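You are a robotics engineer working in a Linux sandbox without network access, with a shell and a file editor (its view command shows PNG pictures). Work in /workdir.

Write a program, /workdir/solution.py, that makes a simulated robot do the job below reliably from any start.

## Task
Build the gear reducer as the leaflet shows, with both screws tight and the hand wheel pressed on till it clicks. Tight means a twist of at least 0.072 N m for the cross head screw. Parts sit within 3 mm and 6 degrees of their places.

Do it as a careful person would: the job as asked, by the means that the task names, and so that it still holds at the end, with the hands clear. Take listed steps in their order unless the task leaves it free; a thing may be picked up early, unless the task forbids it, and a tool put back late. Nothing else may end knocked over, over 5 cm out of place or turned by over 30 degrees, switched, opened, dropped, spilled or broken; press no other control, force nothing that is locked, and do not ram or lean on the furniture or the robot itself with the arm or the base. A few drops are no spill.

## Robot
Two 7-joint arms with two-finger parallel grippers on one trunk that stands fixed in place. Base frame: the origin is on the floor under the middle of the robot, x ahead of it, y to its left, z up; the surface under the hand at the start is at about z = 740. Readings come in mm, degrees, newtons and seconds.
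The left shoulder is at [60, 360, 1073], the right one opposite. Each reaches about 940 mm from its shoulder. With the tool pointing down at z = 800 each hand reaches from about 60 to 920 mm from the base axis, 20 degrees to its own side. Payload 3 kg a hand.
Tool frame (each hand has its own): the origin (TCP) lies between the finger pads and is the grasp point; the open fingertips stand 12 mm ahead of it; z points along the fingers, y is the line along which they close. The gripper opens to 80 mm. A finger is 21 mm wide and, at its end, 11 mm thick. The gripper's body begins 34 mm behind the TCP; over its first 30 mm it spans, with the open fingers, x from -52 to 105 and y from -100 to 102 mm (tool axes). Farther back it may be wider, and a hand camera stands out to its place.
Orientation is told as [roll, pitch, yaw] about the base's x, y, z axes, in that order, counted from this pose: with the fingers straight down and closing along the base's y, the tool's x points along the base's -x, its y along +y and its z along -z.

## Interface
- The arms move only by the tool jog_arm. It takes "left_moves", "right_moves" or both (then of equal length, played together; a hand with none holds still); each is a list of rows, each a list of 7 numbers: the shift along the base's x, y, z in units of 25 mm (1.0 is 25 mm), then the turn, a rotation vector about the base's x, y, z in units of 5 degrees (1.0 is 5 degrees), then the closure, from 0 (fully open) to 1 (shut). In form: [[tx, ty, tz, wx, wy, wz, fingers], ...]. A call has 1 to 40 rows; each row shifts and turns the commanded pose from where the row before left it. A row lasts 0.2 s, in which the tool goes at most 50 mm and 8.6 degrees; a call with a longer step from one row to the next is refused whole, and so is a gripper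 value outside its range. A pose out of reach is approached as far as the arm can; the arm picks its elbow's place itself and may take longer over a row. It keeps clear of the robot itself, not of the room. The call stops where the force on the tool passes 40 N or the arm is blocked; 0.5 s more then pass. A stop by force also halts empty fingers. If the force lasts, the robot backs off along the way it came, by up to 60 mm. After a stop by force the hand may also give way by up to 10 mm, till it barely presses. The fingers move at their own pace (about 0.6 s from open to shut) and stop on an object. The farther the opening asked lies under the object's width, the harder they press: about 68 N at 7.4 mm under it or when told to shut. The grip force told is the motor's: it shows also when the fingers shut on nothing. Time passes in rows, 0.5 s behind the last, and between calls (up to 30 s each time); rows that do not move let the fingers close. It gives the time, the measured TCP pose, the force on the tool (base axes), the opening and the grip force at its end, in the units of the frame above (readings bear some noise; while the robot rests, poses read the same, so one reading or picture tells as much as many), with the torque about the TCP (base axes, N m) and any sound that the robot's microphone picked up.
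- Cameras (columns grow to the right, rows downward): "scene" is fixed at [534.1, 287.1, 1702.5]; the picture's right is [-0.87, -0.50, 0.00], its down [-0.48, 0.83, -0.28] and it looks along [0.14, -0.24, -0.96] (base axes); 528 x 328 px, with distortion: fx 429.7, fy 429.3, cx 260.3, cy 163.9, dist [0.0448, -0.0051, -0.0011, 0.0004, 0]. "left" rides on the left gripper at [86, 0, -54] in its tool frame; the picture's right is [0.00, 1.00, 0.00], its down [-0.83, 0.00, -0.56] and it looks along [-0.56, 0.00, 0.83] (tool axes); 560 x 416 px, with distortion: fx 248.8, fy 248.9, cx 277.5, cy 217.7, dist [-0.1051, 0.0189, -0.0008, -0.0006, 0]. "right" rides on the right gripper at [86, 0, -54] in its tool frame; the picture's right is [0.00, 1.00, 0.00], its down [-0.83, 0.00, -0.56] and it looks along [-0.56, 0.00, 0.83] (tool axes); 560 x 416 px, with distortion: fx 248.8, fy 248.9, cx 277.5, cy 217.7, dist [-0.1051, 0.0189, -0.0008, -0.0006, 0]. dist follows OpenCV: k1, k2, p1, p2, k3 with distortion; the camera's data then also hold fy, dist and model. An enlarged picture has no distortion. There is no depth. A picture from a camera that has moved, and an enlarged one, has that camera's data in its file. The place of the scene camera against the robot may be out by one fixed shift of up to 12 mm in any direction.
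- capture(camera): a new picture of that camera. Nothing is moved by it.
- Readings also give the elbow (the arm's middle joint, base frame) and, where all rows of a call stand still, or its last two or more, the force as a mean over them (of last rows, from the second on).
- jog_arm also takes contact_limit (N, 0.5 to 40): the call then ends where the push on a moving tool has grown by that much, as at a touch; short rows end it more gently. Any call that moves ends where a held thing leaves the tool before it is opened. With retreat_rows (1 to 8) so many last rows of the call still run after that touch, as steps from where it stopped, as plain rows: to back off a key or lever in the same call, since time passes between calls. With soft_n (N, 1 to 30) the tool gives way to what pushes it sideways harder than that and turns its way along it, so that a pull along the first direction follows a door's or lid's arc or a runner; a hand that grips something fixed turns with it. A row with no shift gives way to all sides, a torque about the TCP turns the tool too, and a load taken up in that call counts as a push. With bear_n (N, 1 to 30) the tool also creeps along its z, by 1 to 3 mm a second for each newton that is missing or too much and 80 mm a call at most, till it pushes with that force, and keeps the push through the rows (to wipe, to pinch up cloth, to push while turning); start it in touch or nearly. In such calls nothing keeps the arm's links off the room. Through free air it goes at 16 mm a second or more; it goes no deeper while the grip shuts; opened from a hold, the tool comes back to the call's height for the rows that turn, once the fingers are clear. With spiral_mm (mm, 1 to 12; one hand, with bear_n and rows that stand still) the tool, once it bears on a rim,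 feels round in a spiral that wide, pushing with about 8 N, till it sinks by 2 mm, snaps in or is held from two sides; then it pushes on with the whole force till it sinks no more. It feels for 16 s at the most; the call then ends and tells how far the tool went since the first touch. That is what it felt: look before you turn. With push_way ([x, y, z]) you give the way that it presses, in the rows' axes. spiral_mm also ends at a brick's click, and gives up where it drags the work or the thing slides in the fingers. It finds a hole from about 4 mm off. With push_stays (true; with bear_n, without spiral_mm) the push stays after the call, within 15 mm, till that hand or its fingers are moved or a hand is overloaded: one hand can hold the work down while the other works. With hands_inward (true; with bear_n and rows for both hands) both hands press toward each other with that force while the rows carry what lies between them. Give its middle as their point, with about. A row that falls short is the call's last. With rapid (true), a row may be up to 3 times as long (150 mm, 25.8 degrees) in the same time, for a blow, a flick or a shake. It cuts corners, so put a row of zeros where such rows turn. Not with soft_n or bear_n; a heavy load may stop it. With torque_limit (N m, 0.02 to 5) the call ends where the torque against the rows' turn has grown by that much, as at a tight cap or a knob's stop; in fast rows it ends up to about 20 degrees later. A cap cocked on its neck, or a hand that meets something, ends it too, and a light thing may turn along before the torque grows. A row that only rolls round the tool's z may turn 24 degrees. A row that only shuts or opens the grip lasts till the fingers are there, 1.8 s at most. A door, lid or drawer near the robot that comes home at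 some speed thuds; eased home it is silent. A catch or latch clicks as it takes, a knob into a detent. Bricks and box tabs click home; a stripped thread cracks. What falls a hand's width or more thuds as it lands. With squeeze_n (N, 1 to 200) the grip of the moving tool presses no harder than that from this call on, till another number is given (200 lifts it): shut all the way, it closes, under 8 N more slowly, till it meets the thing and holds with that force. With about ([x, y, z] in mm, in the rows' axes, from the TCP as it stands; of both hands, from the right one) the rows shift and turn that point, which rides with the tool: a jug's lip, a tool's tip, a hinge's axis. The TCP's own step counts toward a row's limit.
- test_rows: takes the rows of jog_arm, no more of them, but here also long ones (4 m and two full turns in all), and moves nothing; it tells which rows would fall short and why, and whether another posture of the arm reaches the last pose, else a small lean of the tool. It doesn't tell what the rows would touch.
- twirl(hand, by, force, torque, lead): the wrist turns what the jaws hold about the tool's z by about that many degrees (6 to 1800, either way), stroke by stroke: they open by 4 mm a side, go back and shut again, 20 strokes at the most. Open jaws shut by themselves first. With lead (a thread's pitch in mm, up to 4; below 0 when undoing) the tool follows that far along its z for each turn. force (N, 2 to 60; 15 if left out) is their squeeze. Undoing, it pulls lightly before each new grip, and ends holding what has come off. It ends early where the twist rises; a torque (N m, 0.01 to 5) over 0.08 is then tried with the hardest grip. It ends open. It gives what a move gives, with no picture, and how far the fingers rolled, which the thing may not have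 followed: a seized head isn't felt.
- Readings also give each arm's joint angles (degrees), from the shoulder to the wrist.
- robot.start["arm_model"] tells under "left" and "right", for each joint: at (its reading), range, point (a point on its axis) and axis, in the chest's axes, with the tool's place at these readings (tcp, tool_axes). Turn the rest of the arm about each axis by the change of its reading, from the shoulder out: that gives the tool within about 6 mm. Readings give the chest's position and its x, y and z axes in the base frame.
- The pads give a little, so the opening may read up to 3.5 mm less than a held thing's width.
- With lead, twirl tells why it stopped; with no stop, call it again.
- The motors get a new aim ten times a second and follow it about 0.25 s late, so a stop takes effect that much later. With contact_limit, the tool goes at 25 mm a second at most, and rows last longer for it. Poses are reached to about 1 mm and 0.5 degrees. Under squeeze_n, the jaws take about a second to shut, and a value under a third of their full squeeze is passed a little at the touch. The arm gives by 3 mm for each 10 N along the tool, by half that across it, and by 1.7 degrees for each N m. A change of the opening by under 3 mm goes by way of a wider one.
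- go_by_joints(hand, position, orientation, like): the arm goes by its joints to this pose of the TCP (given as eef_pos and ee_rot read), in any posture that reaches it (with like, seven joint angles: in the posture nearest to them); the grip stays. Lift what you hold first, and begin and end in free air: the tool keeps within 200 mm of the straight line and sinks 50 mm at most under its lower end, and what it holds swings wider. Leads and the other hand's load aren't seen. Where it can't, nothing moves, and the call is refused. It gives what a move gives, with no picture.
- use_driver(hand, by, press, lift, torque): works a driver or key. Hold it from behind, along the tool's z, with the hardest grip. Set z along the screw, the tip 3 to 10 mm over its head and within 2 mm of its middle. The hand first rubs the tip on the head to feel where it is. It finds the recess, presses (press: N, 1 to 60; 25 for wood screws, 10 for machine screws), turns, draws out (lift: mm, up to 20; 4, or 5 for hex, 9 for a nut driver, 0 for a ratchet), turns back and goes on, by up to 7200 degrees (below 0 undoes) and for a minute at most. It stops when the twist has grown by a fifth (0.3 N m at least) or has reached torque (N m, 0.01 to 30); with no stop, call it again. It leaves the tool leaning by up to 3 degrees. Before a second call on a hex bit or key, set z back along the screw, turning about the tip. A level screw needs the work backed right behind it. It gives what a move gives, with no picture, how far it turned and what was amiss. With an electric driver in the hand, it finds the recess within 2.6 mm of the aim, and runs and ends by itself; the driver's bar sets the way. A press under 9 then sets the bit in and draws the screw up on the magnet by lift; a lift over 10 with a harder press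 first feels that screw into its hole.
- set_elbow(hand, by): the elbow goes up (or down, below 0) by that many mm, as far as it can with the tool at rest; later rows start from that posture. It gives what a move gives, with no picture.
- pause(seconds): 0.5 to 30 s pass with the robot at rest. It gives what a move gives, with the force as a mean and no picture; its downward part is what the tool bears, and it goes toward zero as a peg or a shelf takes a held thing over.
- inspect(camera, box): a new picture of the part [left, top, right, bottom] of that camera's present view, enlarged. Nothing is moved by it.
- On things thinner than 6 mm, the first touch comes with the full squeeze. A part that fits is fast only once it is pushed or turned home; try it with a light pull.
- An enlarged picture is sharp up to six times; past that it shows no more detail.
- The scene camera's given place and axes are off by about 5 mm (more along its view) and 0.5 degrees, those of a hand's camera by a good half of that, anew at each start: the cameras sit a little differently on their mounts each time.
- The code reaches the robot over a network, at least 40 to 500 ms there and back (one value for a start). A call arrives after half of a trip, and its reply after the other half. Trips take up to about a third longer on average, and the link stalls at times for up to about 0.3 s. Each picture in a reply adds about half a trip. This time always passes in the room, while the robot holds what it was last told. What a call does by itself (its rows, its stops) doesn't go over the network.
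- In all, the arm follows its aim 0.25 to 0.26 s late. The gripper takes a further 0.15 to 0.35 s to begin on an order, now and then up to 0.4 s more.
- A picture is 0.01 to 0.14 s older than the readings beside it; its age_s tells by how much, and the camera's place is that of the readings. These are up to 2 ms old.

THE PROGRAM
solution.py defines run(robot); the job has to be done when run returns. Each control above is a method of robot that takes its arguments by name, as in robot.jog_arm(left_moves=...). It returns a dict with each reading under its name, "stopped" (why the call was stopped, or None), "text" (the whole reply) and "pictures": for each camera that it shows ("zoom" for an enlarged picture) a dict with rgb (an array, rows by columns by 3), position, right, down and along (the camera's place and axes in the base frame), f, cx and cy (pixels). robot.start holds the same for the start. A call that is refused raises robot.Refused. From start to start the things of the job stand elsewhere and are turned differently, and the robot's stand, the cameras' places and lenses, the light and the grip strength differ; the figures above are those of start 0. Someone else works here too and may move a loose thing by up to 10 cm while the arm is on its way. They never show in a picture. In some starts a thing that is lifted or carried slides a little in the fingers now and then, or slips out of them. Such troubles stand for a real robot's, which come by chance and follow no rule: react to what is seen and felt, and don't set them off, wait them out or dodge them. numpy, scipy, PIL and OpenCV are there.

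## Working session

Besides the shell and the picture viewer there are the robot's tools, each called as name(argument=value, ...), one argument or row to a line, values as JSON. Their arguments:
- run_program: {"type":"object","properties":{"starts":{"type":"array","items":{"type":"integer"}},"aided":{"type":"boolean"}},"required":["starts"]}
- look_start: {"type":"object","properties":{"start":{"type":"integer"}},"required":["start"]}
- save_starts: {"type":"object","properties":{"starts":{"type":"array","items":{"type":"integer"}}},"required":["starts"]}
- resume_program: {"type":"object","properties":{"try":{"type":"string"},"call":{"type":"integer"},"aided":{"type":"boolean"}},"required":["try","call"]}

Start 0 reads:
time: 0.0
left_eef_pos: [486.9, 345.1, 1085.5]
left_ee_rot: [0.0, -0.1, 0.0]
left_force: [0.4, -0.9, 0.2]
left_torque: [-0.01, -0.01, 0.04]
left_opening: 80.2
left_grasp_force: 0.0
left_joint angles: [1.5, -21.5, 0.6, 138.9, 0.3, 62.6, 1.9]
left_elbow: [20.0, 360.7, 1396.1]
right_eef_pos: [583.3, -99.1, 1076.3]
right_ee_rot: [0.0, -0.1, 0.1]
right_force: [-0.6, 0.2, 0.2]
right_torque: [0.02, -0.01, 0.05]
right_opening: 80.1
right_grasp_force: 0.1
right_joint angles: [21.6, 6.1, 5.0, 110.1, -0.6, 63.8, 26.8]
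right_elbow: [163.7, -310.8, 1376.2]
chest position: [-1.2, 0.3, 1072.9]
chest axes: [[1.0, 0.0004, 0.0], [-0.0004, 1.0, 0.0], [0.0, 0.0, 1.0]]
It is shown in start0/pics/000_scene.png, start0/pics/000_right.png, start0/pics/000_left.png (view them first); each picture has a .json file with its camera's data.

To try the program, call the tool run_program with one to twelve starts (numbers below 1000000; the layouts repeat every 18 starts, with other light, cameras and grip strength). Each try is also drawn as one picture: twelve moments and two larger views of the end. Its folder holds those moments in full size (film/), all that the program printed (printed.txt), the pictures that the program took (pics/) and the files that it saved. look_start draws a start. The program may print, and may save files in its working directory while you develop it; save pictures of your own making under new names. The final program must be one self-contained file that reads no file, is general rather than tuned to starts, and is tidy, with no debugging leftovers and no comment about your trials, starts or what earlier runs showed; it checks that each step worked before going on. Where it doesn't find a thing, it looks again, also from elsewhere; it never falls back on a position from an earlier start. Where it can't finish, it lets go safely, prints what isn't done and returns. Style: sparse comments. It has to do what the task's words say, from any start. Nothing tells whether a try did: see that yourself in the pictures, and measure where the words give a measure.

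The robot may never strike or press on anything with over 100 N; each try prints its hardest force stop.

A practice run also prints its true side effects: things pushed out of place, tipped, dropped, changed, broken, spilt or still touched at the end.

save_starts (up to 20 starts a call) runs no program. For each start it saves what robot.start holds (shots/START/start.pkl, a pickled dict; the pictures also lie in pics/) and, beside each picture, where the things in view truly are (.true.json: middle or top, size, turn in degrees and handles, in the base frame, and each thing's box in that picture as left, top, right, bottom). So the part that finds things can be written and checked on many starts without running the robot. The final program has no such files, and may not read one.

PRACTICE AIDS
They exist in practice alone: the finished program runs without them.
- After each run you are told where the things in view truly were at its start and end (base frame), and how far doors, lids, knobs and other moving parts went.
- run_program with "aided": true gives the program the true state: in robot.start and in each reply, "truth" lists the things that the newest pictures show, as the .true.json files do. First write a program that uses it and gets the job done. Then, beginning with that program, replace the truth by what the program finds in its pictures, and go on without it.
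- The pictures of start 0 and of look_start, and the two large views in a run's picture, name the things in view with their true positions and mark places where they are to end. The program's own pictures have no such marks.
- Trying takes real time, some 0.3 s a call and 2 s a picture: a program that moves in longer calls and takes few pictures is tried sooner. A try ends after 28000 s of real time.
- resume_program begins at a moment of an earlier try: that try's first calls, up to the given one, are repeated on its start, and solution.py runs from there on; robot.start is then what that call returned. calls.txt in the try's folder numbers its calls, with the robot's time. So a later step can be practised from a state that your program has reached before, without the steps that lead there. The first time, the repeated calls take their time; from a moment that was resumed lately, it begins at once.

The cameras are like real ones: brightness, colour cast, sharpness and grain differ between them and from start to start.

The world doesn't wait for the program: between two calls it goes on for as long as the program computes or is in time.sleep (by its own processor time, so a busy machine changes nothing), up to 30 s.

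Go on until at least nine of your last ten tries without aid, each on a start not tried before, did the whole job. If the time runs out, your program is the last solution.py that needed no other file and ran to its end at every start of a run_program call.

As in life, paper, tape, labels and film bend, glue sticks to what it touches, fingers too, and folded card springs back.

```bash
cd /workdir; ls -laR . | head -60; cat start0/pics/*.json; nproc; python3 -c "import cv2, scipy, numpy; print(cv2.__version__, scipy.__version__, numpy.__version__)"
```

```text
.:
total 16
drwxr-xr-x  4 agent agent 4096 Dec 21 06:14 .
drwxr-xr-x 22 root  root  4096 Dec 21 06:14 ..
drwxr-xr-x  2 agent agent 4096 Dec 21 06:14 pics
drwxr-xr-x  3 agent agent 4096 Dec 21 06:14 start0

./pics:
total 8
drwxr-xr-x 2 agent agent 4096 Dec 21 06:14 .
drwxr-xr-x 4 agent agent 4096 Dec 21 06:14 ..

./start0:
total 12
drwxr-xr-x 3 agent agent 4096 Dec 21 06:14 .
drwxr-xr-x 4 agent agent 4096 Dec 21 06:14 ..
drwxr-xr-x 2 agent agent 4096 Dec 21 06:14 pics

./start0/pics:
total 836
drwxr-xr-x 2 agent agent   4096 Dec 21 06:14 .
drwxr-xr-x 3 agent agent   4096 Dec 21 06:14 ..
-rw-r--r-- 1 agent agent    272 Jan  1  1970 000_left.json
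-rw-r--r-- 1 agent agent 292186 Jan  1  1970 000_left.png
-rw-r--r-- 1 agent agent    274 Jan  1  1970 000_right.json
-rw-r--r-- 1 agent agent 290496 Jan  1  1970 000_right.png
-rw-r--r-- 1 agent agent    275 Jan  1  1970 000_scene.json
-rw-r--r-- 1 agent agent 249471 Jan  1  1970 000_scene.png
{"position": [400.9, 343.4, 1140.3], "right": [-0.0002, 1.0, 0.0007], "down": [0.827, -0.0002, 0.5623], "along": [0.5623, 0.0007, -0.827], "f": 248.8, "cx": 277.5, "cy": 217.7, "fy": 248.9, "dist": [-0.1051, 0.0189, -0.0008, -0.0006, 0], "model": "radial", "age_s": 0.091}{"position": [497.2, -100.3, 1129.8], "right": [-0.0013, 1.0, 0.0002], "down": [0.8267, 0.0009, 0.5627], "along": [0.5627, 0.0008, -0.8267], "f": 248.8, "cx": 277.5, "cy": 217.7, "fy": 248.9, "dist": [-0.1051, 0.0189, -0.0008, -0.0006, 0], "model": "radial", "age_s": 0.079}{"position": [534.1, 287.1, 1702.5], "right": [-0.8666, -0.499, 0.0], "down": [-0.4787, 0.8314, -0.2822], "along": [0.1408, -0.2446, -0.9594], "f": 429.7, "cx": 260.3, "cy": 163.9, "fy": 429.3, "dist": [0.0448, -0.0051, -0.0011, 0.0004, 0], "model": "radial", "age_s": 0.092}2
4.12.0 1.16.1 2.3.5
```

View /workdir/start0/pics/000_scene.png

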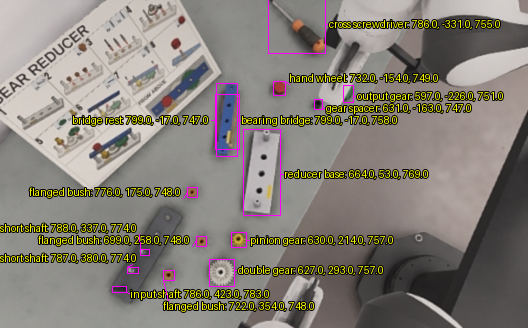

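View /workdir/start0/pics/000_right.png

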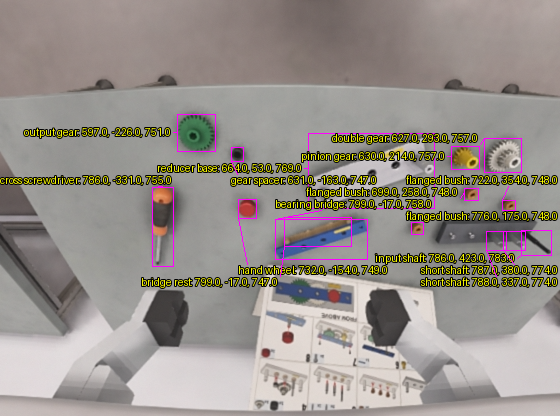

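View /workdir/start0/pics/000_left.png

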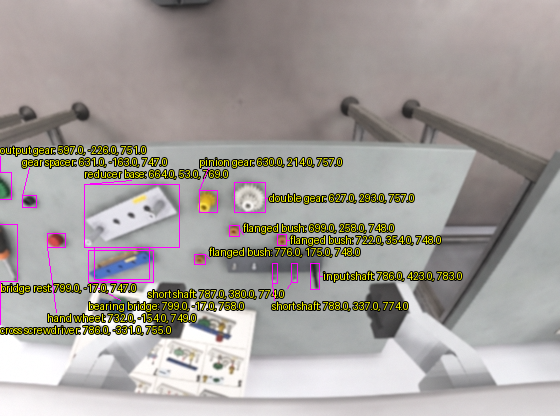

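save_starts(
  starts=[0,1,2,3,4,5,6,7,8,9,10,11,12,13,14,15,16,17],
)

```text
shots/0: start.pkl, pics/000_scene.true.json, pics/000_right.true.json, pics/000_left.true.json
shots/1: start.pkl, pics/000_scene.true.json, pics/000_right.true.json, pics/000_left.true.json
shots/2: start.pkl, pics/000_scene.true.json, pics/000_right.true.json, pics/000_left.true.json
shots/3: start.pkl, pics/000_scene.true.json, pics/000_right.true.json, pics/000_left.true.json
shots/4: start.pkl, pics/000_scene.true.json, pics/000_right.true.json, pics/000_left.true.json
shots/5: start.pkl, pics/000_scene.true.json, pics/000_right.true.json, pics/000_left.true.json
shots/6: start.pkl, pics/000_scene.true.json, pics/000_right.true.json, pics/000_left.true.json
shots/7: start.pkl, pics/000_scene.true.json, pics/000_right.true.json, pics/000_left.true.json
shots/8: start.pkl, pics/000_scene.true.json, pics/000_right.true.json, pics/000_left.true.json
shots/9: start.pkl, pics/000_scene.true.json, pics/000_right.true.json, pics/000_left.true.json
shots/10: start.pkl, pics/000_scene.true.json, pics/000_right.true.json, pics/000_left.true.json
shots/11: start.pkl, pics/000_scene.true.json, pics/000_right.true.json, pics/000_left.true.json
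shots/12: start.pkl, pics/000_scene.true.json, pics/000_right.true.json, pics/000_left.true.json
shots/13: start.pkl, pics/000_scene.true.json, pics/000_right.true.json, pics/000_left.true.json
shots/14: start.pkl, pics/000_scene.true.json, pics/000_right.true.json, pics/000_left.true.json
shots/15: start.pkl, pics/000_scene.true.json, pics/000_right.true.json, pics/000_left.true.json
shots/16: start.pkl, pics/000_scene.true.json, pics/000_right.true.json, pics/000_left.true.json
shots/17: start.pkl, pics/000_scene.true.json, pics/000_right.true.json, pics/000_left.true.json
```

```bash
cd /workdir; ls -R shots/0; cat shots/0/pics/000_scene.true.json; echo; python3 -c "
import pickle
d=pickle.load(open('shots/0/start.pkl','rb'))
for k,v in d.items():
    if k!='pictures': print(k,':',v)
for k,v in d['pictures'].items(): print(k,{a:(b if a!='rgb' else b.shape) for a,b in v.items()})
"
```

```text
shots/0:
pics
start.pkl

shots/0/pics:
000_left.json
000_left.png
000_left.true.json
000_right.json
000_right.png
000_right.true.json
000_scene.json
000_scene.png
000_scene.true.json
{"time_s": 0.0, "things": [{"name": "reducer base", "centre": [664.0, 53.0, 769.0], "size": [192.0, 60.0, 59.0], "yaw": -68.0, "tilt": 0, "foot_top_z": [740.0, 799.0], "box": [243, 129, 280, 215]}, {"name": "flanged bush", "centre": [776.0, 175.0, 748.0], "size": [20.0, 20.0, 17.0], "yaw": -91.0, "tilt": 0, "foot_top_z": [740.0, 757.0], "box": [187, 187, 197, 197]}, {"name": "input shaft", "centre": [786.0, 423.0, 783.0], "size": [10.0, 12.0, 78.0], "yaw": -89.0, "tilt": 0, "foot_top_z": [744.0, 822.0], "box": [112, 286, 126, 292]}, {"name": "flanged bush", "centre": [699.0, 258.0, 748.0], "size": [20.0, 20.0, 17.0], "yaw": -72.0, "tilt": 0, "foot_top_z": [740.0, 757.0], "box": [196, 236, 206, 246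]}, {"name": "short shaft", "centre": [787.0, 380.0, 774.0], "size": [10.0, 12.0, 60.0], "yaw": -89.0, "tilt": 0, "foot_top_z": [744.0, 804.0], "box": [127, 267, 138, 273]}, {"name": "flanged bush", "centre": [722.0, 354.0, 748.0], "size": [20.0, 20.0, 17.0], "yaw": -96.0, "tilt": 0, "foot_top_z": [740.0, 757.0], "box": [163, 270, 174, 280]}, {"name": "short shaft", "centre": [788.0, 337.0, 774.0], "size": [10.0, 12.0, 60.0], "yaw": -89.0, "tilt": 0, "foot_top_z": [744.0, 804.0], "box": [140, 249, 149, 255]}, {"name": "pinion gear", "centre": [630.0, 214.0, 757.0], "size": [32.0, 31.0, 35.0], "yaw": -68.0, "tilt": 0, "foot_top_z": [740.0, 775.0], "box": [231, 232, 246, 247]}, {"name": "double gear", "centre": [627.0, 293.0, 757.0], "size": [56.0, 56.0, 35.0], "yaw": -77.0, "tilt": 0, "foot_top_z": [740.0, 775.0], "box": [209, 259, 234, 286]}, {"name": "gear spacer", "centre": [631.0, -163.0, 747.0], "size": [19.0, 19.0, 13.0], "yaw": -53.0, "tilt": 0, "foot_top_z": [740.0, 753.0], "box": [314, 99, 322, 109]}, {"name": "output gear", "centre": [597.0, -226.0, 751.0], "size": [56.0, 56.0, 22.0], "yaw": -82.0, "tilt": 0, "foot_top_z": [740.0, 762.0], "box": [343, 85, 353, 102]}, {"name": "bearing bridge", "centre": [799.0, -17.0, 758.0], "size": [180.0, 26.0, 8.0], "yaw": -67.0, "tilt": 0, "foot_top_z": [754.0, 762.0], "box": [216, 83, 237, 156]}, {"name": "hand wheel", "centre": [732.0, -154.0, 749.0], "size": [30.0, 30.0, 18.0], "yaw": -80.0, "tilt": 0, "foot_top_z": [740.0, 758.0], "box": [273, 81, 285, 95]}, {"name": "bridge rest", "centre": [799.0, -17.0, 747.0], "size": [134.0, 40.0, 14.0], "yaw": -67.0, "tilt": 0, "foot_top_z": [740.0, 754.0], "box": [215, 94, 239, 149]}, {"name": "cross screwdriver", "centre": [786.0, -331.0, 755.0], "size": [204.0, 34.0, 31.0], "yaw":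 -20.0, "tilt": 0, "foot_top_z": [740.0, 771.0], "handles": [[733.0, -312.0, 755.0]], "box": [268, -2, 325, 53]}]}
stopped : None
text : time: 0.0
left_eef_pos: [486.9, 345.1, 1085.5]
left_ee_rot: [0.0, -0.1, 0.0]
left_force: [0.4, -0.9, 0.2]
left_torque: [-0.01, -0.01, 0.04]
left_opening: 80.2
left_grasp_force: 0.0
left_joint angles: [1.5, -21.5, 0.6, 138.9, 0.3, 62.6, 1.9]
left_elbow: [20.0, 360.7, 1396.1]
right_eef_pos: [583.3, -99.1, 1076.3]
right_ee_rot: [0.0, -0.1, 0.1]
right_force: [-0.6, 0.2, 0.2]
right_torque: [0.02, -0.01, 0.05]
right_opening: 80.1
right_grasp_force: 0.1
right_joint angles: [21.6, 6.1, 5.0, 110.1, -0.6, 63.8, 26.8]
right_elbow: [163.7, -310.8, 1376.2]
chest position: [-1.2, 0.3, 1072.9]
chest axes: [[1.0, 0.0004, 0.0], [-0.0004, 1.0, 0.0], [0.0, 0.0, 1.0]]
time : 0.0
left_eef_pos : [486.9, 345.1, 1085.5]
left_ee_rot : [0.0, -0.1, 0.0]
left_force : [0.4, -0.9, 0.2]
left_torque : [-0.01, -0.01, 0.04]
left_opening : 80.2
left_grasp_force : 0.0
left_joint angles : [1.5, -21.5, 0.6, 138.9, 0.3, 62.6, 1.9]
left_elbow : [20.0, 360.7, 1396.1]
right_eef_pos : [583.3, -99.1, 1076.3]
right_ee_rot : [0.0, -0.1, 0.1]
right_force : [-0.6, 0.2, 0.2]
right_torque : [0.02, -0.01, 0.05]
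right_opening : 80.1
right_grasp_force : 0.1
right_joint angles : [21.6, 6.1, 5.0, 110.1, -0.6, 63.8, 26.8]
right_elbow : [163.7, -310.8, 1376.2]
chest position : [-1.2, 0.3, 1072.9]
chest axes : [[1.0, 0.0004, 0.0], [-0.0004, 1.0, 0.0], [0.0, 0.0, 1.0]]
scene {'position': array([ 534.1,  287.1, 1702.5]), 'right': array([-0.8666, -0.499 ,  0.    ]), 'down': array([-0.4787,  0.8314, -0.2822]), 'along': array([ 0.1408, -0.2446, -0.9594]), 'f': 429.7, 'cx': 260.3, 'cy': 163.9, 'fy': 429.3, 'dist': array([ 0.0448, -0.0051, -0.0011,  0.0004,  0.    ]), 'model': 'radial', 'age_s': 0.092, 'rgb': (328, 528, 3)}
right {'position': array([ 497.2, -100.3, 1129.8]), 'right': array([-1.3e-03,  1.0e+00,  2.0e-04]), 'down': array([0.8267, 0.0009, 0.5627]), 'along': array([ 5.627e-01,  8.000e-04, -8.267e-01]), 'f': 248.8, 'cx': 277.5, 'cy': 217.7, 'fy': 248.9, 'dist': array([-0.1051,  0.0189, -0.0008, -0.0006,  0.    ]), 'model': 'radial', 'age_s': 0.079, 'rgb': (416, 560, 3)}
left {'position': array([ 400.9,  343.4, 1140.3]), 'right': array([-2.e-04,  1.e+00,  7.e-04]), 'down': array([ 8.270e-01, -2.000e-04,  5.623e-01]), 'along': array([ 5.623e-01,  7.000e-04, -8.270e-01]), 'f': 248.8, 'cx': 277.5, 'cy': 217.7, 'fy': 248.9, 'dist': array([-0.1051,  0.0189, -0.0008, -0.0006,  0.    ]), 'model': 'radial', 'age_s': 0.091, 'rgb': (416, 560, 3)}
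```

```bash
cd /workdir; python3 -c "
import pickle, numpy as np, cv2, json
ims=[]
for s in range(18):
    d=pickle.load(open(f'shots/{s}/start.pkl','rb'))
    ims.append(d['pictures']['scene']['rgb'])
    print(s, d['left_eef_pos'], d['right_eef_pos'], d['chest position'], d['pictures']['scene']['position'], d['pictures']['scene']['along'], d['pictures']['scene']['rgb'].shape, d['pictures']['left']['f'], d['pictures']['right']['f'])
for k in range(2):
    g=np.vstack([np.hstack(ims[9*k+3*i:9*k+3*i+3]) for i in range(3)])
    cv2.imwrite(f'pics/sheet{k}.png', g[:,:,::-1])
print(list(d.keys()))
print(d.get('arm_model'))
"
```

```text
0 [486.9, 345.1, 1085.5] [583.3, -99.1, 1076.3] [-1.2, 0.3, 1072.9] [ 534.1  287.1 1702.5] [ 0.1408 -0.2446 -0.9594] (328, 528, 3) 248.8 248.8
1 [482.0, 306.8, 1025.6] [479.6, -77.0, 1009.2] [0.4, 0.2, 1073.8] [ 462.2  210.6 1761.1] [ 0.3374 -0.1411 -0.9307] (328, 528, 3) 248.8 248.8
2 [484.2, 342.8, 1070.5] [497.1, -164.3, 1067.7] [0.1, 0.8, 1073.0] [ 541.4   99.2 1707.6] [ 0.1562 -0.0991 -0.9827] (328, 528, 3) 248.8 248.8
3 [447.5, 342.3, 1012.9] [590.3, -151.9, 992.0] [0.4, -0.1, 1072.5] [ 432.9  615.2 1485.4] [ 0.4129 -0.5529 -0.7238] (328, 528, 3) 248.8 248.8
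4 [548.8, 292.6, 1013.4] [547.2, -88.9, 994.2] [0.8, 0.1, 1073.4] [ 616.6 -146.2 1688.5] [ 0.1468  0.2755 -0.95  ] (328, 528, 3) 248.8 248.8
5 [561.8, 374.5, 1061.6] [534.8, -146.7, 1009.9] [0.6, -0.4, 1073.2] [ 545.2   95.9 1725.3] [ 0.1487  0.0013 -0.9889] (328, 528, 3) 248.8 248.8
6 [512.9, 297.6, 1027.2] [648.7, -221.8, 1026.0] [0.9, 0.9, 1072.9] [ 486.2  124.2 1774.3] [ 0.2539 -0.105  -0.9615] (328, 528, 3) 248.8 248.8
7 [489.6, 372.9, 1061.8] [566.6, -112.7, 1077.0] [0.5, 0.4, 1074.1] [  45.8  619.6 1056.8] [ 0.7713 -0.6026 -0.2049] (328, 528, 3) 248.8 248.8
8 [592.7, 355.9, 1030.4] [624.3, -174.5, 1014.6] [-0.0, 0.7, 1072.1] [ 282.5  819.3 1064.3] [ 0.4169 -0.8729 -0.2533] (328, 528, 3) 248.8 248.8
9 [605.2, 295.7, 1002.7] [545.2, -193.3, 1087.6] [1.3, 0.3, 1073.6] [ 541.   -32.7 1692.1] [ 0.1881  0.1395 -0.9722] (328, 528, 3) 248.8 248.8
10 [485.5, 317.5, 1056.9] [616.5, -197.8, 1001.0] [0.5, 0.4, 1073.6] [ 463.1  334.2 1720.2] [ 0.1744 -0.3171 -0.9322] (328, 528, 3) 248.8 248.8
11 [526.3, 346.5, 1050.9] [595.1, -119.5, 993.1] [-0.6, 0.7, 1073.7] [ 424.2   51.  1744.7] [ 0.237   0.0127 -0.9714] (328, 528, 3) 248.8 248.8
12 [504.5, 378.8, 987.8] [548.6, -160.1, 1010.6] [-0.5, -0.1, 1072.9] [ 579.2  190.1 1743. ] [ 0.1144 -0.1407 -0.9834] (328, 528, 3) 248.8 248.8
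13 [452.5, 259.5, 1054.9] [638.1, -128.0, 1019.7] [0.9, 0.2, 1072.1] [ 428.   251.2 1709.9] [ 0.3155 -0.2704 -0.9096] (328, 528, 3) 248.8 248.8
14 [567.4, 297.9, 1073.1] [575.5, -84.7, 1001.1] [-0.2, 0.9, 1072.3] [ 605.6   10.2 1710.6] [ 0.1471  0.1279 -0.9808] (328, 528, 3) 248.8 248.8
15 [446.9, 357.3, 1042.7] [593.3, -190.6, 994.8] [-0.6, 0.7, 1072.8] [ 510.8  687.2 1453.6] [ 0.3299 -0.6167 -0.7148] (328, 528, 3) 248.8 248.8
16 [425.5, 312.5, 999.0] [525.7, -113.3, 1025.2] [0.5, -0.5, 1072.5] [ 534.   157.2 1708.1] [ 0.2686 -0.0691 -0.9608] (328, 528, 3) 248.8 248.8
17 [452.4, 333.5, 1076.3] [522.5, -97.3, 1014.4] [-0.4, 0.2, 1074.1] [ 547.1  100.2 1734.8] [ 0.1998 -0.0073 -0.9798] (328, 528, 3) 248.8 248.8
['stopped', 'text', 'time', 'left_eef_pos', 'left_ee_rot', 'left_force', 'left_torque', 'left_opening', 'left_grasp_force', 'left_joint angles', 'left_elbow', 'right_eef_pos', 'right_ee_rot', 'right_force', 'right_torque', 'right_opening', 'right_grasp_force', 'right_joint angles', 'right_elbow', 'chest position', 'chest axes', 'pictures']
None
```

View /workdir/pics/sheet0.png

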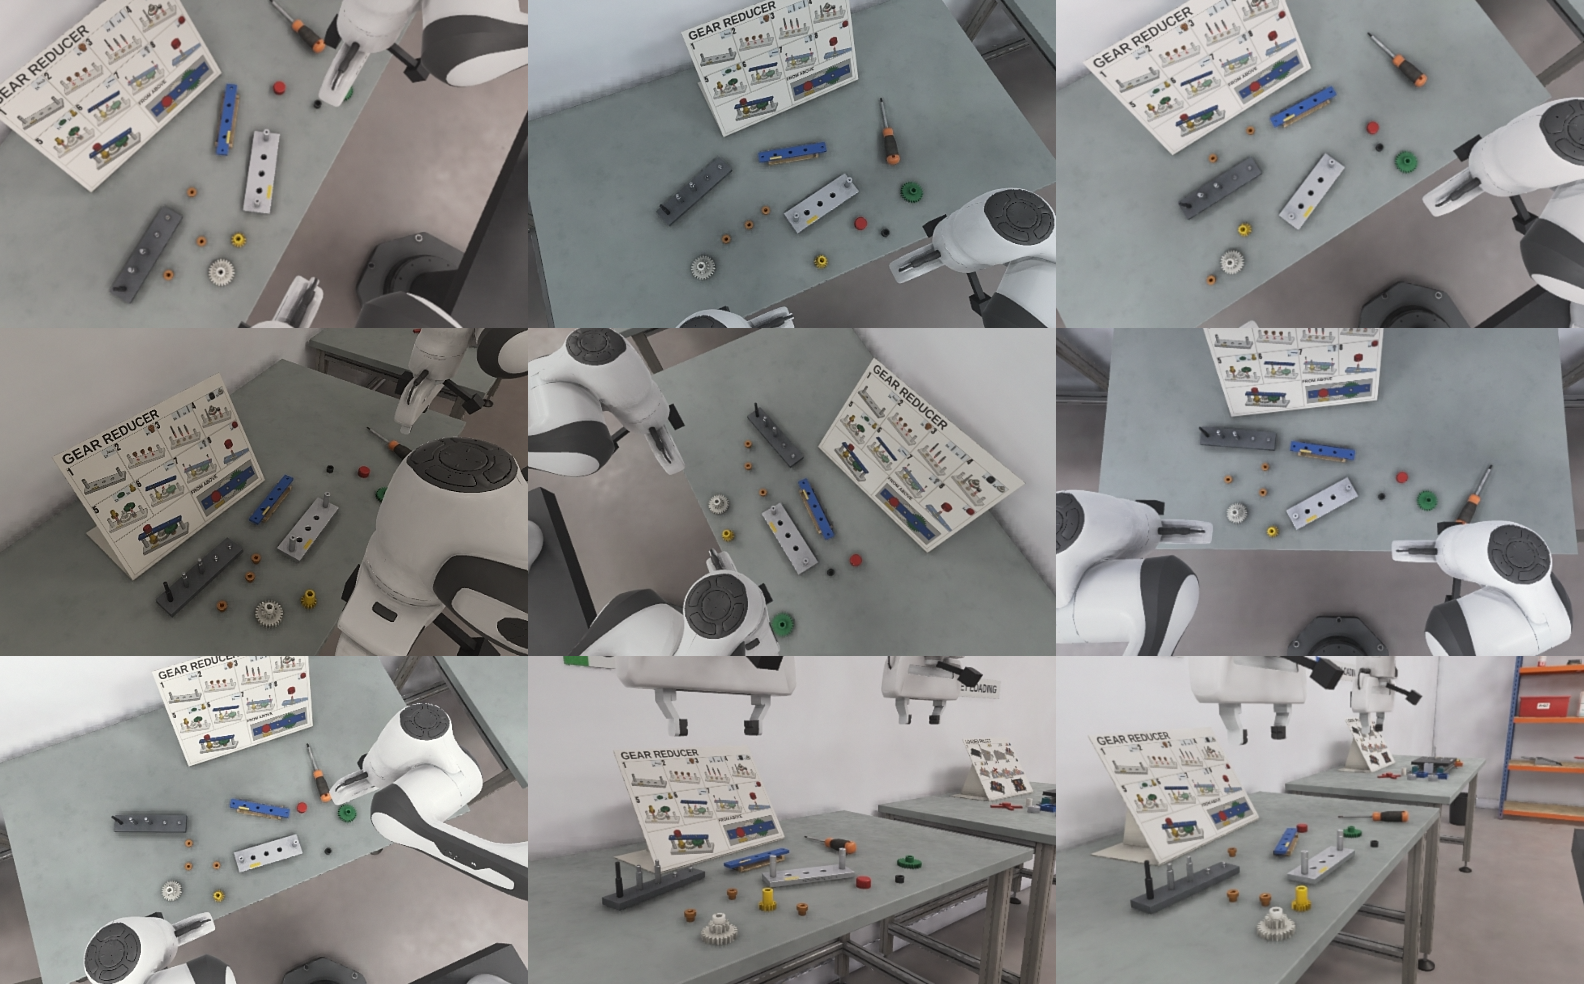

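View /workdir/pics/sheet1.png

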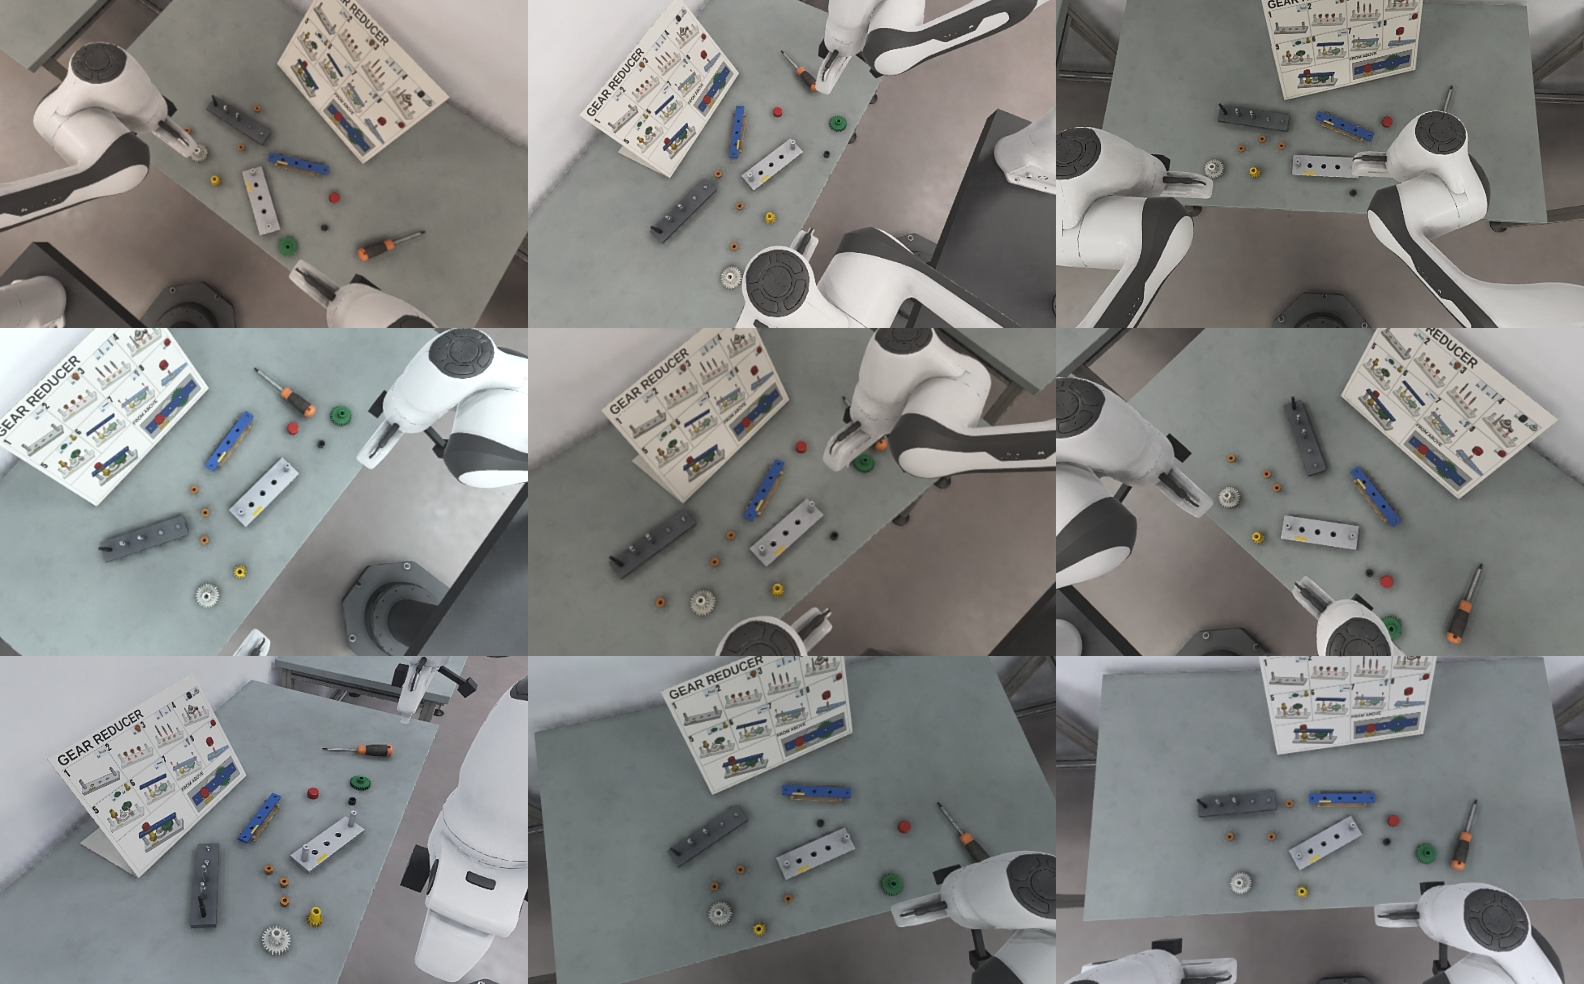

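```bash
cd /workdir; cat > tab.py <<'E'
import json,glob,collections
import numpy as np
T=collections.defaultdict(list)
for s in range(18):
    seen={}
    for c in ['scene','left','right']:
        for t in json.load(open(f'shots/{s}/pics/000_{c}.true.json'))['things']:
            seen[(t['name'],tuple(t['centre']))]=t
    for (n,c),t in seen.items():
        T[n].append((s,c,t['yaw'],t['size']))
for n,v in T.items():
    print(n)
    a=np.array([x[1] for x in v]); print('  x',a[:,0].min(),a[:,0].max(),'y',a[:,1].min(),a[:,1].max(),'z',a[:,2].min(),a[:,2].max(),'yaw',min(x[2] for x in v),max(x[2] for x in v), set(tuple(x[3]) for x in v), len(v))
    if n in('reducer base','bearing bridge','cross screwdriver','input shaft'): print('  ',[(x[0],x[1][:2],x[2]) for x in v])
E
python3 tab.py
cat > solution.py <<'E'
import numpy as np, pickle
def run(robot):
    print(robot.start.keys())
    print(robot.start.get('arm_model'))
    print(robot.start.get('truth'))
    for box in [[150,0,340,140],[150,10,250,80],[240,0,340,70],[160,50,260,120],[240,40,340,110],[170,80,270,140]]:
        r=robot.inspect(camera='scene',box=box)
        print(r.keys(), r['pictures']['zoom']['rgb'].shape, {k:v for k,v in r['pictures']['zoom'].items() if k!='rgb'})
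E
```

```text
reducer base
  x 638.0 721.0 y 17.0 81.0 z 769.0 769.0 yaw -127.0 -57.0 {(192.0, 60.0, 59.0)} 18
   [(0, (664.0, 53.0), -68.0), (1, (708.0, 22.0), -78.0), (2, (653.0, 52.0), -69.0), (3, (697.0, 61.0), -88.0), (4, (706.0, 31.0), -87.0), (5, (658.0, 81.0), -61.0), (6, (644.0, 17.0), -96.0), (7, (721.0, 31.0), -109.0), (8, (645.0, 55.0), -92.0), (9, (638.0, 48.0), -127.0), (10, (698.0, 18.0), -111.0), (11, (660.0, 29.0), -90.0), (12, (687.0, 42.0), -96.0), (13, (672.0, 36.0), -87.0), (14, (688.0, 63.0), -57.0), (15, (661.0, 57.0), -111.0), (16, (710.0, 43.0), -80.0), (17, (702.0, 72.0), -63.0)]
flanged bush
  x 590.0 867.0 y 81.0 368.0 z 748.0 748.0 yaw -127.0 -54.0 {(20.0, 20.0, 17.0)} 54
input shaft
  x 781.0 896.0 y 325.0 423.0 z 783.0 783.0 yaw -123.0 -60.0 {(10.0, 12.0, 78.0)} 18
   [(0, (786.0, 423.0), -89.0), (1, (830.0, 387.0), -68.0), (2, (781.0, 325.0), -89.0), (3, (822.0, 394.0), -94.0), (4, (798.0, 402.0), -80.0), (5, (845.0, 404.0), -94.0), (6, (894.0, 383.0), -113.0), (7, (826.0, 393.0), -72.0), (8, (824.0, 347.0), -96.0), (9, (791.0, 336.0), -87.0), (10, (870.0, 346.0), -103.0), (11, (807.0, 336.0), -96.0), (12, (890.0, 390.0), -123.0), (13, (859.0, 383.0), -90.0), (14, (896.0, 336.0), -120.0), (15, (811.0, 358.0), -60.0), (16, (792.0, 375.0), -69.0), (17, (814.0, 393.0), -87.0)]
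short shaft
  x 782.0 877.0 y 239.0 380.0 z 774.0 774.0 yaw -123.0 -60.0 {(10.0, 12.0, 60.0)} 36
pinion gear
  x 564.0 662.0 y 84.0 256.0 z 757.0 757.0 yaw -125.0 -54.0 {(32.0, 31.0, 35.0)} 18
double gear
  x 579.0 671.0 y 207.0 355.0 z 757.0 757.0 yaw -121.0 -66.0 {(56.0, 56.0, 35.0)} 18
gear spacer
  x 569.0 784.0 y -163.0 9.0 z 747.0 747.0 yaw -124.0 -53.0 {(19.0, 19.0, 13.0)} 18
output gear
  x 578.0 687.0 y -251.0 -91.0 z 751.0 751.0 yaw -127.0 -59.0 {(56.0, 56.0, 22.0)} 18
bearing bridge
  x 778.0 866.0 y -44.0 81.0 z 758.0 758.0 yaw -123.0 -65.0 {(180.0, 26.0, 8.0)} 18
   [(0, (799.0, -17.0), -67.0), (1, (862.0, 38.0), -103.0), (2, (848.0, -44.0), -93.0), (3, (819.0, 42.0), -85.0), (4, (808.0, 67.0), -95.0), (5, (805.0, 81.0), -98.0), (6, (778.0, -12.0), -123.0), (7, (866.0, 62.0), -85.0), (8, (780.0, -27.0), -69.0), (9, (791.0, 23.0), -67.0), (10, (849.0, -22.0), -65.0), (11, (785.0, -22.0), -110.0), (12, (839.0, -5.0), -87.0), (13, (794.0, 8.0), -66.0), (14, (852.0, 16.0), -102.0), (15, (840.0, 61.0), -90.0), (16, (866.0, -2.0), -107.0), (17, (820.0, 22.0), -92.0)]
hand wheel
  x 617.0 832.0 y -195.0 -27.0 z 749.0 749.0 yaw -127.0 -54.0 {(30.0, 30.0, 18.0)} 18
bridge rest
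  x 785.0 852.0 y -22.0 22.0 z 747.0 747.0 yaw -110.0 -66.0 {(134.0, 40.0, 14.0)} 5
cross screwdriver
  x 665.0 823.0 y -351.0 -202.0 z 755.0 755.0 yaw -29.0 20.0 {(204.0, 34.0, 31.0)} 11
   [(0, (786.0, -331.0), -20.0), (3, (672.0, -347.0), -23.0), (4, (698.0, -334.0), -27.0), (5, (683.0, -337.0), -29.0), (6, (823.0, -224.0), -7.0), (8, (678.0, -351.0), 13.0), (10, (791.0, -323.0), -25.0), (12, (818.0, -202.0), -2.0), (15, (720.0, -328.0), 20.0), (16, (665.0, -330.0), 16.0), (17, (711.0, -305.0), -23.0)]
cross head screw
  x 789.0 898.0 y 164.0 281.0 z 757.0 757.0 yaw -123.0 -60.0 {(9.0, 9.0, 16.0)} 24
shaft holder
  x 795.0 795.0 y 251.0 251.0 z 748.0 748.0 yaw -87.0 -87.0 {(210.0, 50.0, 16.0)} 1
```

run_program(
  starts=[1],
  aided=true,
)

```text
start 1: the program ran to its end; ended at 4 s after 6 calls; force stops 0; side effects: none; picture: runs/002_start1/film.png
truly, at the start (base frame, mm): reducer base middle [708.0, 22.0, 769.0], turned -78.0 degrees; flanged bush middle [724.0, 213.0, 748.0], turned -91.0 degrees; input shaft middle [830.0, 387.0, 783.0], turned -68.0 degrees; flanged bush middle [743.0, 161.0, 748.0], turned -81.0 degrees; short shaft middle [846.0, 347.0, 774.0], turned -68.0 degrees; flanged bush middle [713.0, 277.0, 748.0], turned -104.0 degrees; short shaft middle [863.0, 307.0, 774.0], turned -68.0 degrees; pinion gear middle [574.0, 84.0, 757.0], turned -119.0 degrees; double gear middle [671.0, 350.0, 757.0], turned -95.0 degrees; gear spacer middle [578.0, -92.0, 747.0], turned -67.0 degrees; output gear middle [646.0, -205.0, 751.0], turned -117.0 degrees; bearing bridge middle [862.0, 38.0, 758.0], turned -103.0 degrees; hand wheel middle [622.0, -45.0, 749.0], turned -75.0 degrees
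truly, at the end (base frame, mm): reducer base middle [708.0, 22.0, 769.0], turned -78.0 degrees; flanged bush middle [724.0, 213.0, 748.0], turned -91.0 degrees; input shaft middle [830.0, 387.0, 783.0], turned -68.0 degrees; flanged bush middle [743.0, 161.0, 748.0], turned -81.0 degrees; short shaft middle [846.0, 347.0, 774.0], turned -68.0 degrees; flanged bush middle [713.0, 277.0, 748.0], turned -104.0 degrees; short shaft middle [863.0, 307.0, 774.0], turned -68.0 degrees; pinion gear middle [574.0, 84.0, 757.0], turned -119.0 degrees; double gear middle [671.0, 350.0, 757.0], turned -95.0 degrees; gear spacer middle [578.0, -92.0, 747.0], turned -67.0 degrees; output gear middle [646.0, -205.0, 751.0], turned -117.0 degrees; bearing bridge middle [862.0, 38.0, 758.0], turned -103.0 degrees; hand wheel middle [622.0, -45.0, 749.0], turned -75.0 degrees
'centre': [646.0, -205.0, 751.0], 'size': [56.0, 56.0, 22.0], 'yaw': -117.0, 'tilt': 0, 'foot_top_z': [740.0, 762.0]}, {'name': 'bearing bridge', 'centre': [862.0, 38.0, 758.0], 'size': [180.0, 26.0, 8.0], 'yaw': -103.0, 'tilt': 0, 'foot_top_z': [754.0, 762.0]}, {'name': 'hand wheel', 'centre': [622.0, -45.0, 749.0], 'size': [30.0, 30.0, 18.0], 'yaw': -75.0, 'tilt': 0, 'foot_top_z': [740.0, 758.0]}]
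dict_keys(['stopped', 'text', '2.36 times; it has an f, cx and cy of its own', 'truth', 'pictures']) (328, 528, 3) {'position': array([ 462.2,  210.6, 1761.1]), 'right': array([-0.3859, -0.9225,  0.    ]), 'down': array([-0.8586,  0.3591, -0.3657]), 'along': array([ 0.3374, -0.1411, -0.9307]), 'f': 974.1, 'cx': 299.8, 'cy': 384.6, 'age_s': 0.051}
dict_keys(['stopped', 'text', '4.73 times; it has an f, cx and cy of its own', 'truth', 'pictures']) (328, 528, 3) {'position': array([ 462.2,  210.6, 1761.1]), 'right': array([-0.3859, -0.9225,  0.    ]), 'down': array([-0.8586,  0.3591, -0.3657]), 'along': array([ 0.3374, -0.1411, -0.9307]), 'f': 1949.3, 'cx': 547.7, 'cy': 723.4, 'age_s': 0.024}
dict_keys(['stopped', 'text', '4.75 times; it has an f, cx and cy of its own', 'truth', 'pictures']) (328, 528, 3) {'position': array([ 462.2,  210.6, 1761.1]), 'right': array([-0.3859, -0.9225,  0.    ]), 'down': array([-0.8586,  0.3591, -0.3657]), 'along': array([ 0.3374, -0.1411, -0.9307]), 'f': 1956.1, 'cx': 123.6, 'cy': 772.3, 'age_s': 0.031}
dict_keys(['stopped', 'text', '4.71 times; it has an f, cx and cy of its own', 'truth', 'pictures']) (328, 528, 3) {'position': array([ 462.2,  210.6, 1761.1]), 'right': array([-0.3859, -0.9225,  0.    ]), 'down': array([-0.8586,  0.3591, -0.3657]), 'along': array([ 0.3374, -0.1411, -0.9307]), 'f': 1940.2, 'cx': 500.1, 'cy': 534.4, 'age_s': 0.047}
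dict_keys(['stopped', 'text', '4.72 times; it has an f, cx and cy of its own', 'truth', 'pictures']) (328, 528, 3) {'position': array([ 462.2,  210.6, 1761.1]), 'right': array([-0.3859, -0.9225,  0.    ]), 'down': array([-0.8586,  0.3591, -0.3657]), 'along': array([ 0.3374, -0.1411, -0.9307]), 'f': 1944.7, 'cx': 124.3, 'cy': 582.1, 'age_s': 0.03}
dict_keys(['stopped', 'text', '5.29 times; it has an f, cx and cy of its own', 'truth', 'pictures']) (328, 528, 3) {'position': array([ 462.2,  210.6, 1761.1]), 'right': array([-0.3859, -0.9225,  0.    ]), 'down': array([-0.8586,  0.3591, -0.3657]), 'along': array([ 0.3374, -0.1411, -0.9307]), 'f': 2179.7, 'cx': 476.7, 'cy': 448.8, 'age_s': 0.05}
```

```bash
cd /workdir; ls -R runs/002_start1; head -c 6000 runs/002_start1/printed.txt; cat > sheet.py <<'E'
import sys, cv2, numpy as np
out=sys.argv[1]; ncol=int(sys.argv[2]); sc=float(sys.argv[3]); fs=sys.argv[4:]
ims=[cv2.imread(f) for f in fs]
ims=[cv2.resize(i,None,fx=sc,fy=sc,interpolation=cv2.INTER_CUBIC if sc>1 else cv2.INTER_AREA) for i in ims]
h=max(i.shape[0] for i in ims); w=max(i.shape[1] for i in ims)
nr=(len(ims)+ncol-1)//ncol
g=np.zeros((nr*h,ncol*w,3),np.uint8)
for k,i in enumerate(ims):
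    r,c=divmod(k,ncol); g[r*h:r*h+i.shape[0],c*w:c*w+i.shape[1]]=i
    cv2.putText(g,fs[k].split('/')[-1][:-4],(c*w+3,r*h+12),0,0.4,(0,255,255),1)
cv2.imwrite(out,g)
E
python3 sheet.py pics/s.png 2 1.6 runs/002_start1/pics/*zoom*.png
```

```text
runs/002_start1:
calls.txt
film
film.png
pics
printed.txt
solution.py

runs/002_start1/film:
00_0s.png
01_0s.png
02_0s.png
03_0s.png
04_0s.png
05_0s.png
06_4s.png
07_4s.png
08_4s.png
09_4s.png
10_4s.png
11_4s.png

runs/002_start1/pics:
000_left.json
000_left.png
000_right.json
000_right.png
000_scene.json
000_scene.png
001_zoom.json
001_zoom.png
002_zoom.json
002_zoom.png
003_zoom.json
003_zoom.png
004_zoom.json
004_zoom.png
005_zoom.json
005_zoom.png
006_zoom.json
006_zoom.png
dict_keys(['stopped', 'text', 'time', 'left_eef_pos', 'left_ee_rot', 'left_force', 'left_torque', 'left_opening', 'left_grasp_force', 'left_joint angles', 'left_elbow', 'right_eef_pos', 'right_ee_rot', 'right_force', 'right_torque', 'right_opening', 'right_grasp_force', 'right_joint angles', 'right_elbow', 'chest position', 'chest axes', 'truth', 'pictures', 'arm_model'])
{'left': {'at': [3.2, -17.86, 3.89, 145.02, 1.5, 52.82, 6.0], 'range': [[-164.0, 164.0], [-99.0, 99.0], [-164.0, 164.0], [6.0, 174.0], [-164.0, 164.0], [-33.0, 179.0], [-209.0, 119.0]], 'point': [[60.0, 360.0, 0.0], [60.0, 360.0, 0.0], [-36.8, 365.4, 300.8], [41.1, 355.5, 326.0], [394.8, 316.2, 159.6], [394.8, 316.2, 159.6], [482.3, 307.0, 52.6]], 'axis': [[0.0, 0.0, -1.0], [0.0558, 0.9984, 0.0], [0.3062, -0.0171, -0.9518], [0.1201, 0.9925, 0.0208], [-0.7923, 0.0832, 0.6044], [0.1044, 0.9945, 0.0], [0.0002, 0.0, 1.0]], 'slides': [False, False, False, False, False, False, False], 'tcp': [482.2, 307.0, -47.4], 'tool_axes': [[-1.0, -0.0001, 0.0002], [-0.0001, 1.0, 0.0], [-0.0002, 0.0, -1.0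]]}, 'right': {'at': [23.0, -2.99, 10.95, 131.61, 0.73, 51.32, 33.48], 'range': [[-164.0, 164.0], [-99.0, 99.0], [-164.0, 164.0], [6.0, 174.0], [-164.0, 164.0], [-33.0, 179.0], [-209.0, 119.0]], 'point': [[60.0, -360.0, 0.0], [60.0, -360.0, 0.0], [44.8, -366.4, 315.6], [113.1, -320.4, 319.8], [405.6, -125.7, 144.2], [405.6, -125.7, 144.2], [479.0, -77.1, 37.3]], 'axis': [[0.0, 0.0, 1.0], [-0.3907, 0.9205, 0.0], [-0.0481, -0.0204, 0.9986], [-0.5583, 0.8296, -0.0099], [0.6511, 0.4308, -0.6249], [-0.5517, 0.834, 0.0], [0.0001, 0.0, -1.0]], 'slides': [False, False, False, False, False, False, False], 'tcp': [479.0, -77.1, -62.7], 'tool_axes': [[-1.0, -0.0001, -0.0001], [-0.0001, 1.0, 0.0], [0.0001, 0.0, -1.0]]}}
[{'name': 'reducer base', 'centre': [708.0, 22.0, 769.0], 'size': [192.0, 60.0, 59.0], 'yaw': -78.0, 'tilt': 0, 'foot_top_z': [740.0, 799.0]}, {'name': 'flanged bush', 'centre': [724.0, 213.0, 748.0], 'size': [20.0, 20.0, 17.0], 'yaw': -91.0, 'tilt': 0, 'foot_top_z': [740.0, 757.0]}, {'name': 'input shaft', 'centre': [830.0, 387.0, 783.0], 'size': [10.0, 12.0, 78.0], 'yaw': -68.0, 'tilt': 0, 'foot_top_z': [744.0, 822.0]}, {'name': 'flanged bush', 'centre': [743.0, 161.0, 748.0], 'size': [20.0, 20.0, 17.0], 'yaw': -81.0, 'tilt': 0, 'foot_top_z': [740.0, 757.0]}, {'name': 'short shaft', 'centre': [846.0, 347.0, 774.0], 'size': [10.0, 12.0, 60.0], 'yaw': -68.0, 'tilt': 0, 'foot_top_z': [744.0, 804.0]}, {'name': 'flanged bush', 'centre': [713.0, 277.0, 748.0], 'size': [20.0, 20.0, 17.0], 'yaw': -104.0, 'tilt': 0, 'foot_top_z': [740.0, 757.0]}, {'name': 'short shaft', 'centre': [863.0, 307.0, 774.0], 'size': [10.0, 12.0, 60.0], 'yaw': -68.0, 'tilt': 0, 'foot_top_z': [744.0, 804.0]}, {'name': 'pinion gear', 'centre': [574.0, 84.0, 757.0], 'size': [32.0, 31.0, 35.0], 'yaw':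 -119.0, 'tilt': 0, 'foot_top_z': [740.0, 775.0]}, {'name': 'double gear', 'centre': [671.0, 350.0, 757.0], 'size': [56.0, 56.0, 35.0], 'yaw': -95.0, 'tilt': 0, 'foot_top_z': [740.0, 775.0]}, {'name': 'gear spacer', 'centre': [578.0, -92.0, 747.0], 'size': [19.0, 19.0, 13.0], 'yaw': -67.0, 'tilt': 0, 'foot_top_z': [740.0, 753.0]}, {'name': 'output gear', 'centre': [646.0, -205.0, 751.0], 'size': [56.0, 56.0, 22.0], 'yaw': -117.0, 'tilt': 0, 'foot_top_z': [740.0, 762.0]}, {'name': 'bearing bridge', 'centre': [862.0, 38.0, 758.0], 'size': [180.0, 26.0, 8.0], 'yaw': -103.0, 'tilt': 0, 'foot_top_z': [754.0, 762.0]}, {'name': 'hand wheel', 'centre': [622.0, -45.0, 749.0], 'size': [30.0, 30.0, 18.0], 'yaw': -75.0, 'tilt': 0, 'foot_top_z': [740.0, 758.0]}]
dict_keys(['stopped', 'text', '2.36 times; it has an f, cx and cy of its own', 'truth', 'pictures']) (328, 528, 3) {'position': array([ 462.2,  210.6, 1761.1]), 'right': array([-0.3859, -0.9225,  0.    ]), 'down': array([-0.8586,  0.3591, -0.3657]), 'along': array([ 0.3374, -0.1411, -0.9307]), 'f': 974.1, 'cx': 299.8, 'cy': 384.6, 'age_s': 0.051}
dict_keys(['stopped', 'text', '4.73 times; it has an f, cx and cy of its own', 'truth', 'pictures']) (328, 528, 3) {'position': array([ 462.2,  210.6, 1761.1]), 'right': array([-0.3859, -0.9225,  0.    ]), 'down': array([-0.8586,  0.3591, -0.3657]), 'along': array([ 0.3374, -0.1411, -0.9307]), 'f': 1949.3, 'cx': 547.7, 'cy': 723.4, 'age_s': 0.024}
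dict_keys(['stopped', 'text', '4.75 times; it has an f, cx and cy of its own', 'truth', 'pictures']) (328, 528, 3) {'position': array([ 462.2,  210.6, 1761.1]), 'right': array([-0.3859, -0.9225,  0.    ]), 'down': array([-0.8586,  0.3591, -0.3657]), 'along': array([ 0.3374, -0.1411, -0.9307]), 'f': 1956.1, 'cx': 123.6, 'cy': 772.3, 'age_s': 0.031}
dict_keys(['stopped', 'text', '4.71 times; it has an f, cx and cy of its own', 'truth', 'pictures']) (328, 528, 3) {'position': array([ 462.2,  210.6, 1761.1]), 'right': array([-0.3859, -0.9225,  0.    ]), 'down': array([-0.8586,  0.3591, -0.3657]), 'along': array([ 0.3374, -0.1411, -0.9307]), 'f': 1940.2, 'cx': 500.1, 'cy': 534.4, 'age_s': 0.047}
dict_keys(['stopped', 'text', '4.72 times; it has an f, cx and cy of its own', 'truth', 'pictures']) (328, 528, 3) {'position': array([ 462.2,  210.6, 1761.1]), 'right': array([-0.3859, -0.9225,  0.    ]), 'down': array([-0.8586,  0.3591, -0.3657]), 'along': array([ 0.3374, -0.1411, -0.9307]), 'f': 1944.7, 'cx': 124.3, 'cy': 582.1, 'age_s': 0.03}
dict_keys(['stopped', 'text', '5.29 times; it has an f, cx and cy of its own', 'truth', 'pictures']) (328, 528, 3) {'position': array([ 462.2,  210.6, 1761.1]), 'right': array([-0.3859, -0.9225,  0.    ]), 'down': array([-0.8586,  0.3591, -0.3657]), 'along': array([ 0.3374, -0.1411, -0.9307]), 'f': 2179.7, 'cx': 476.7, 'cy': 448.8, 'age_s': 0.05}
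```

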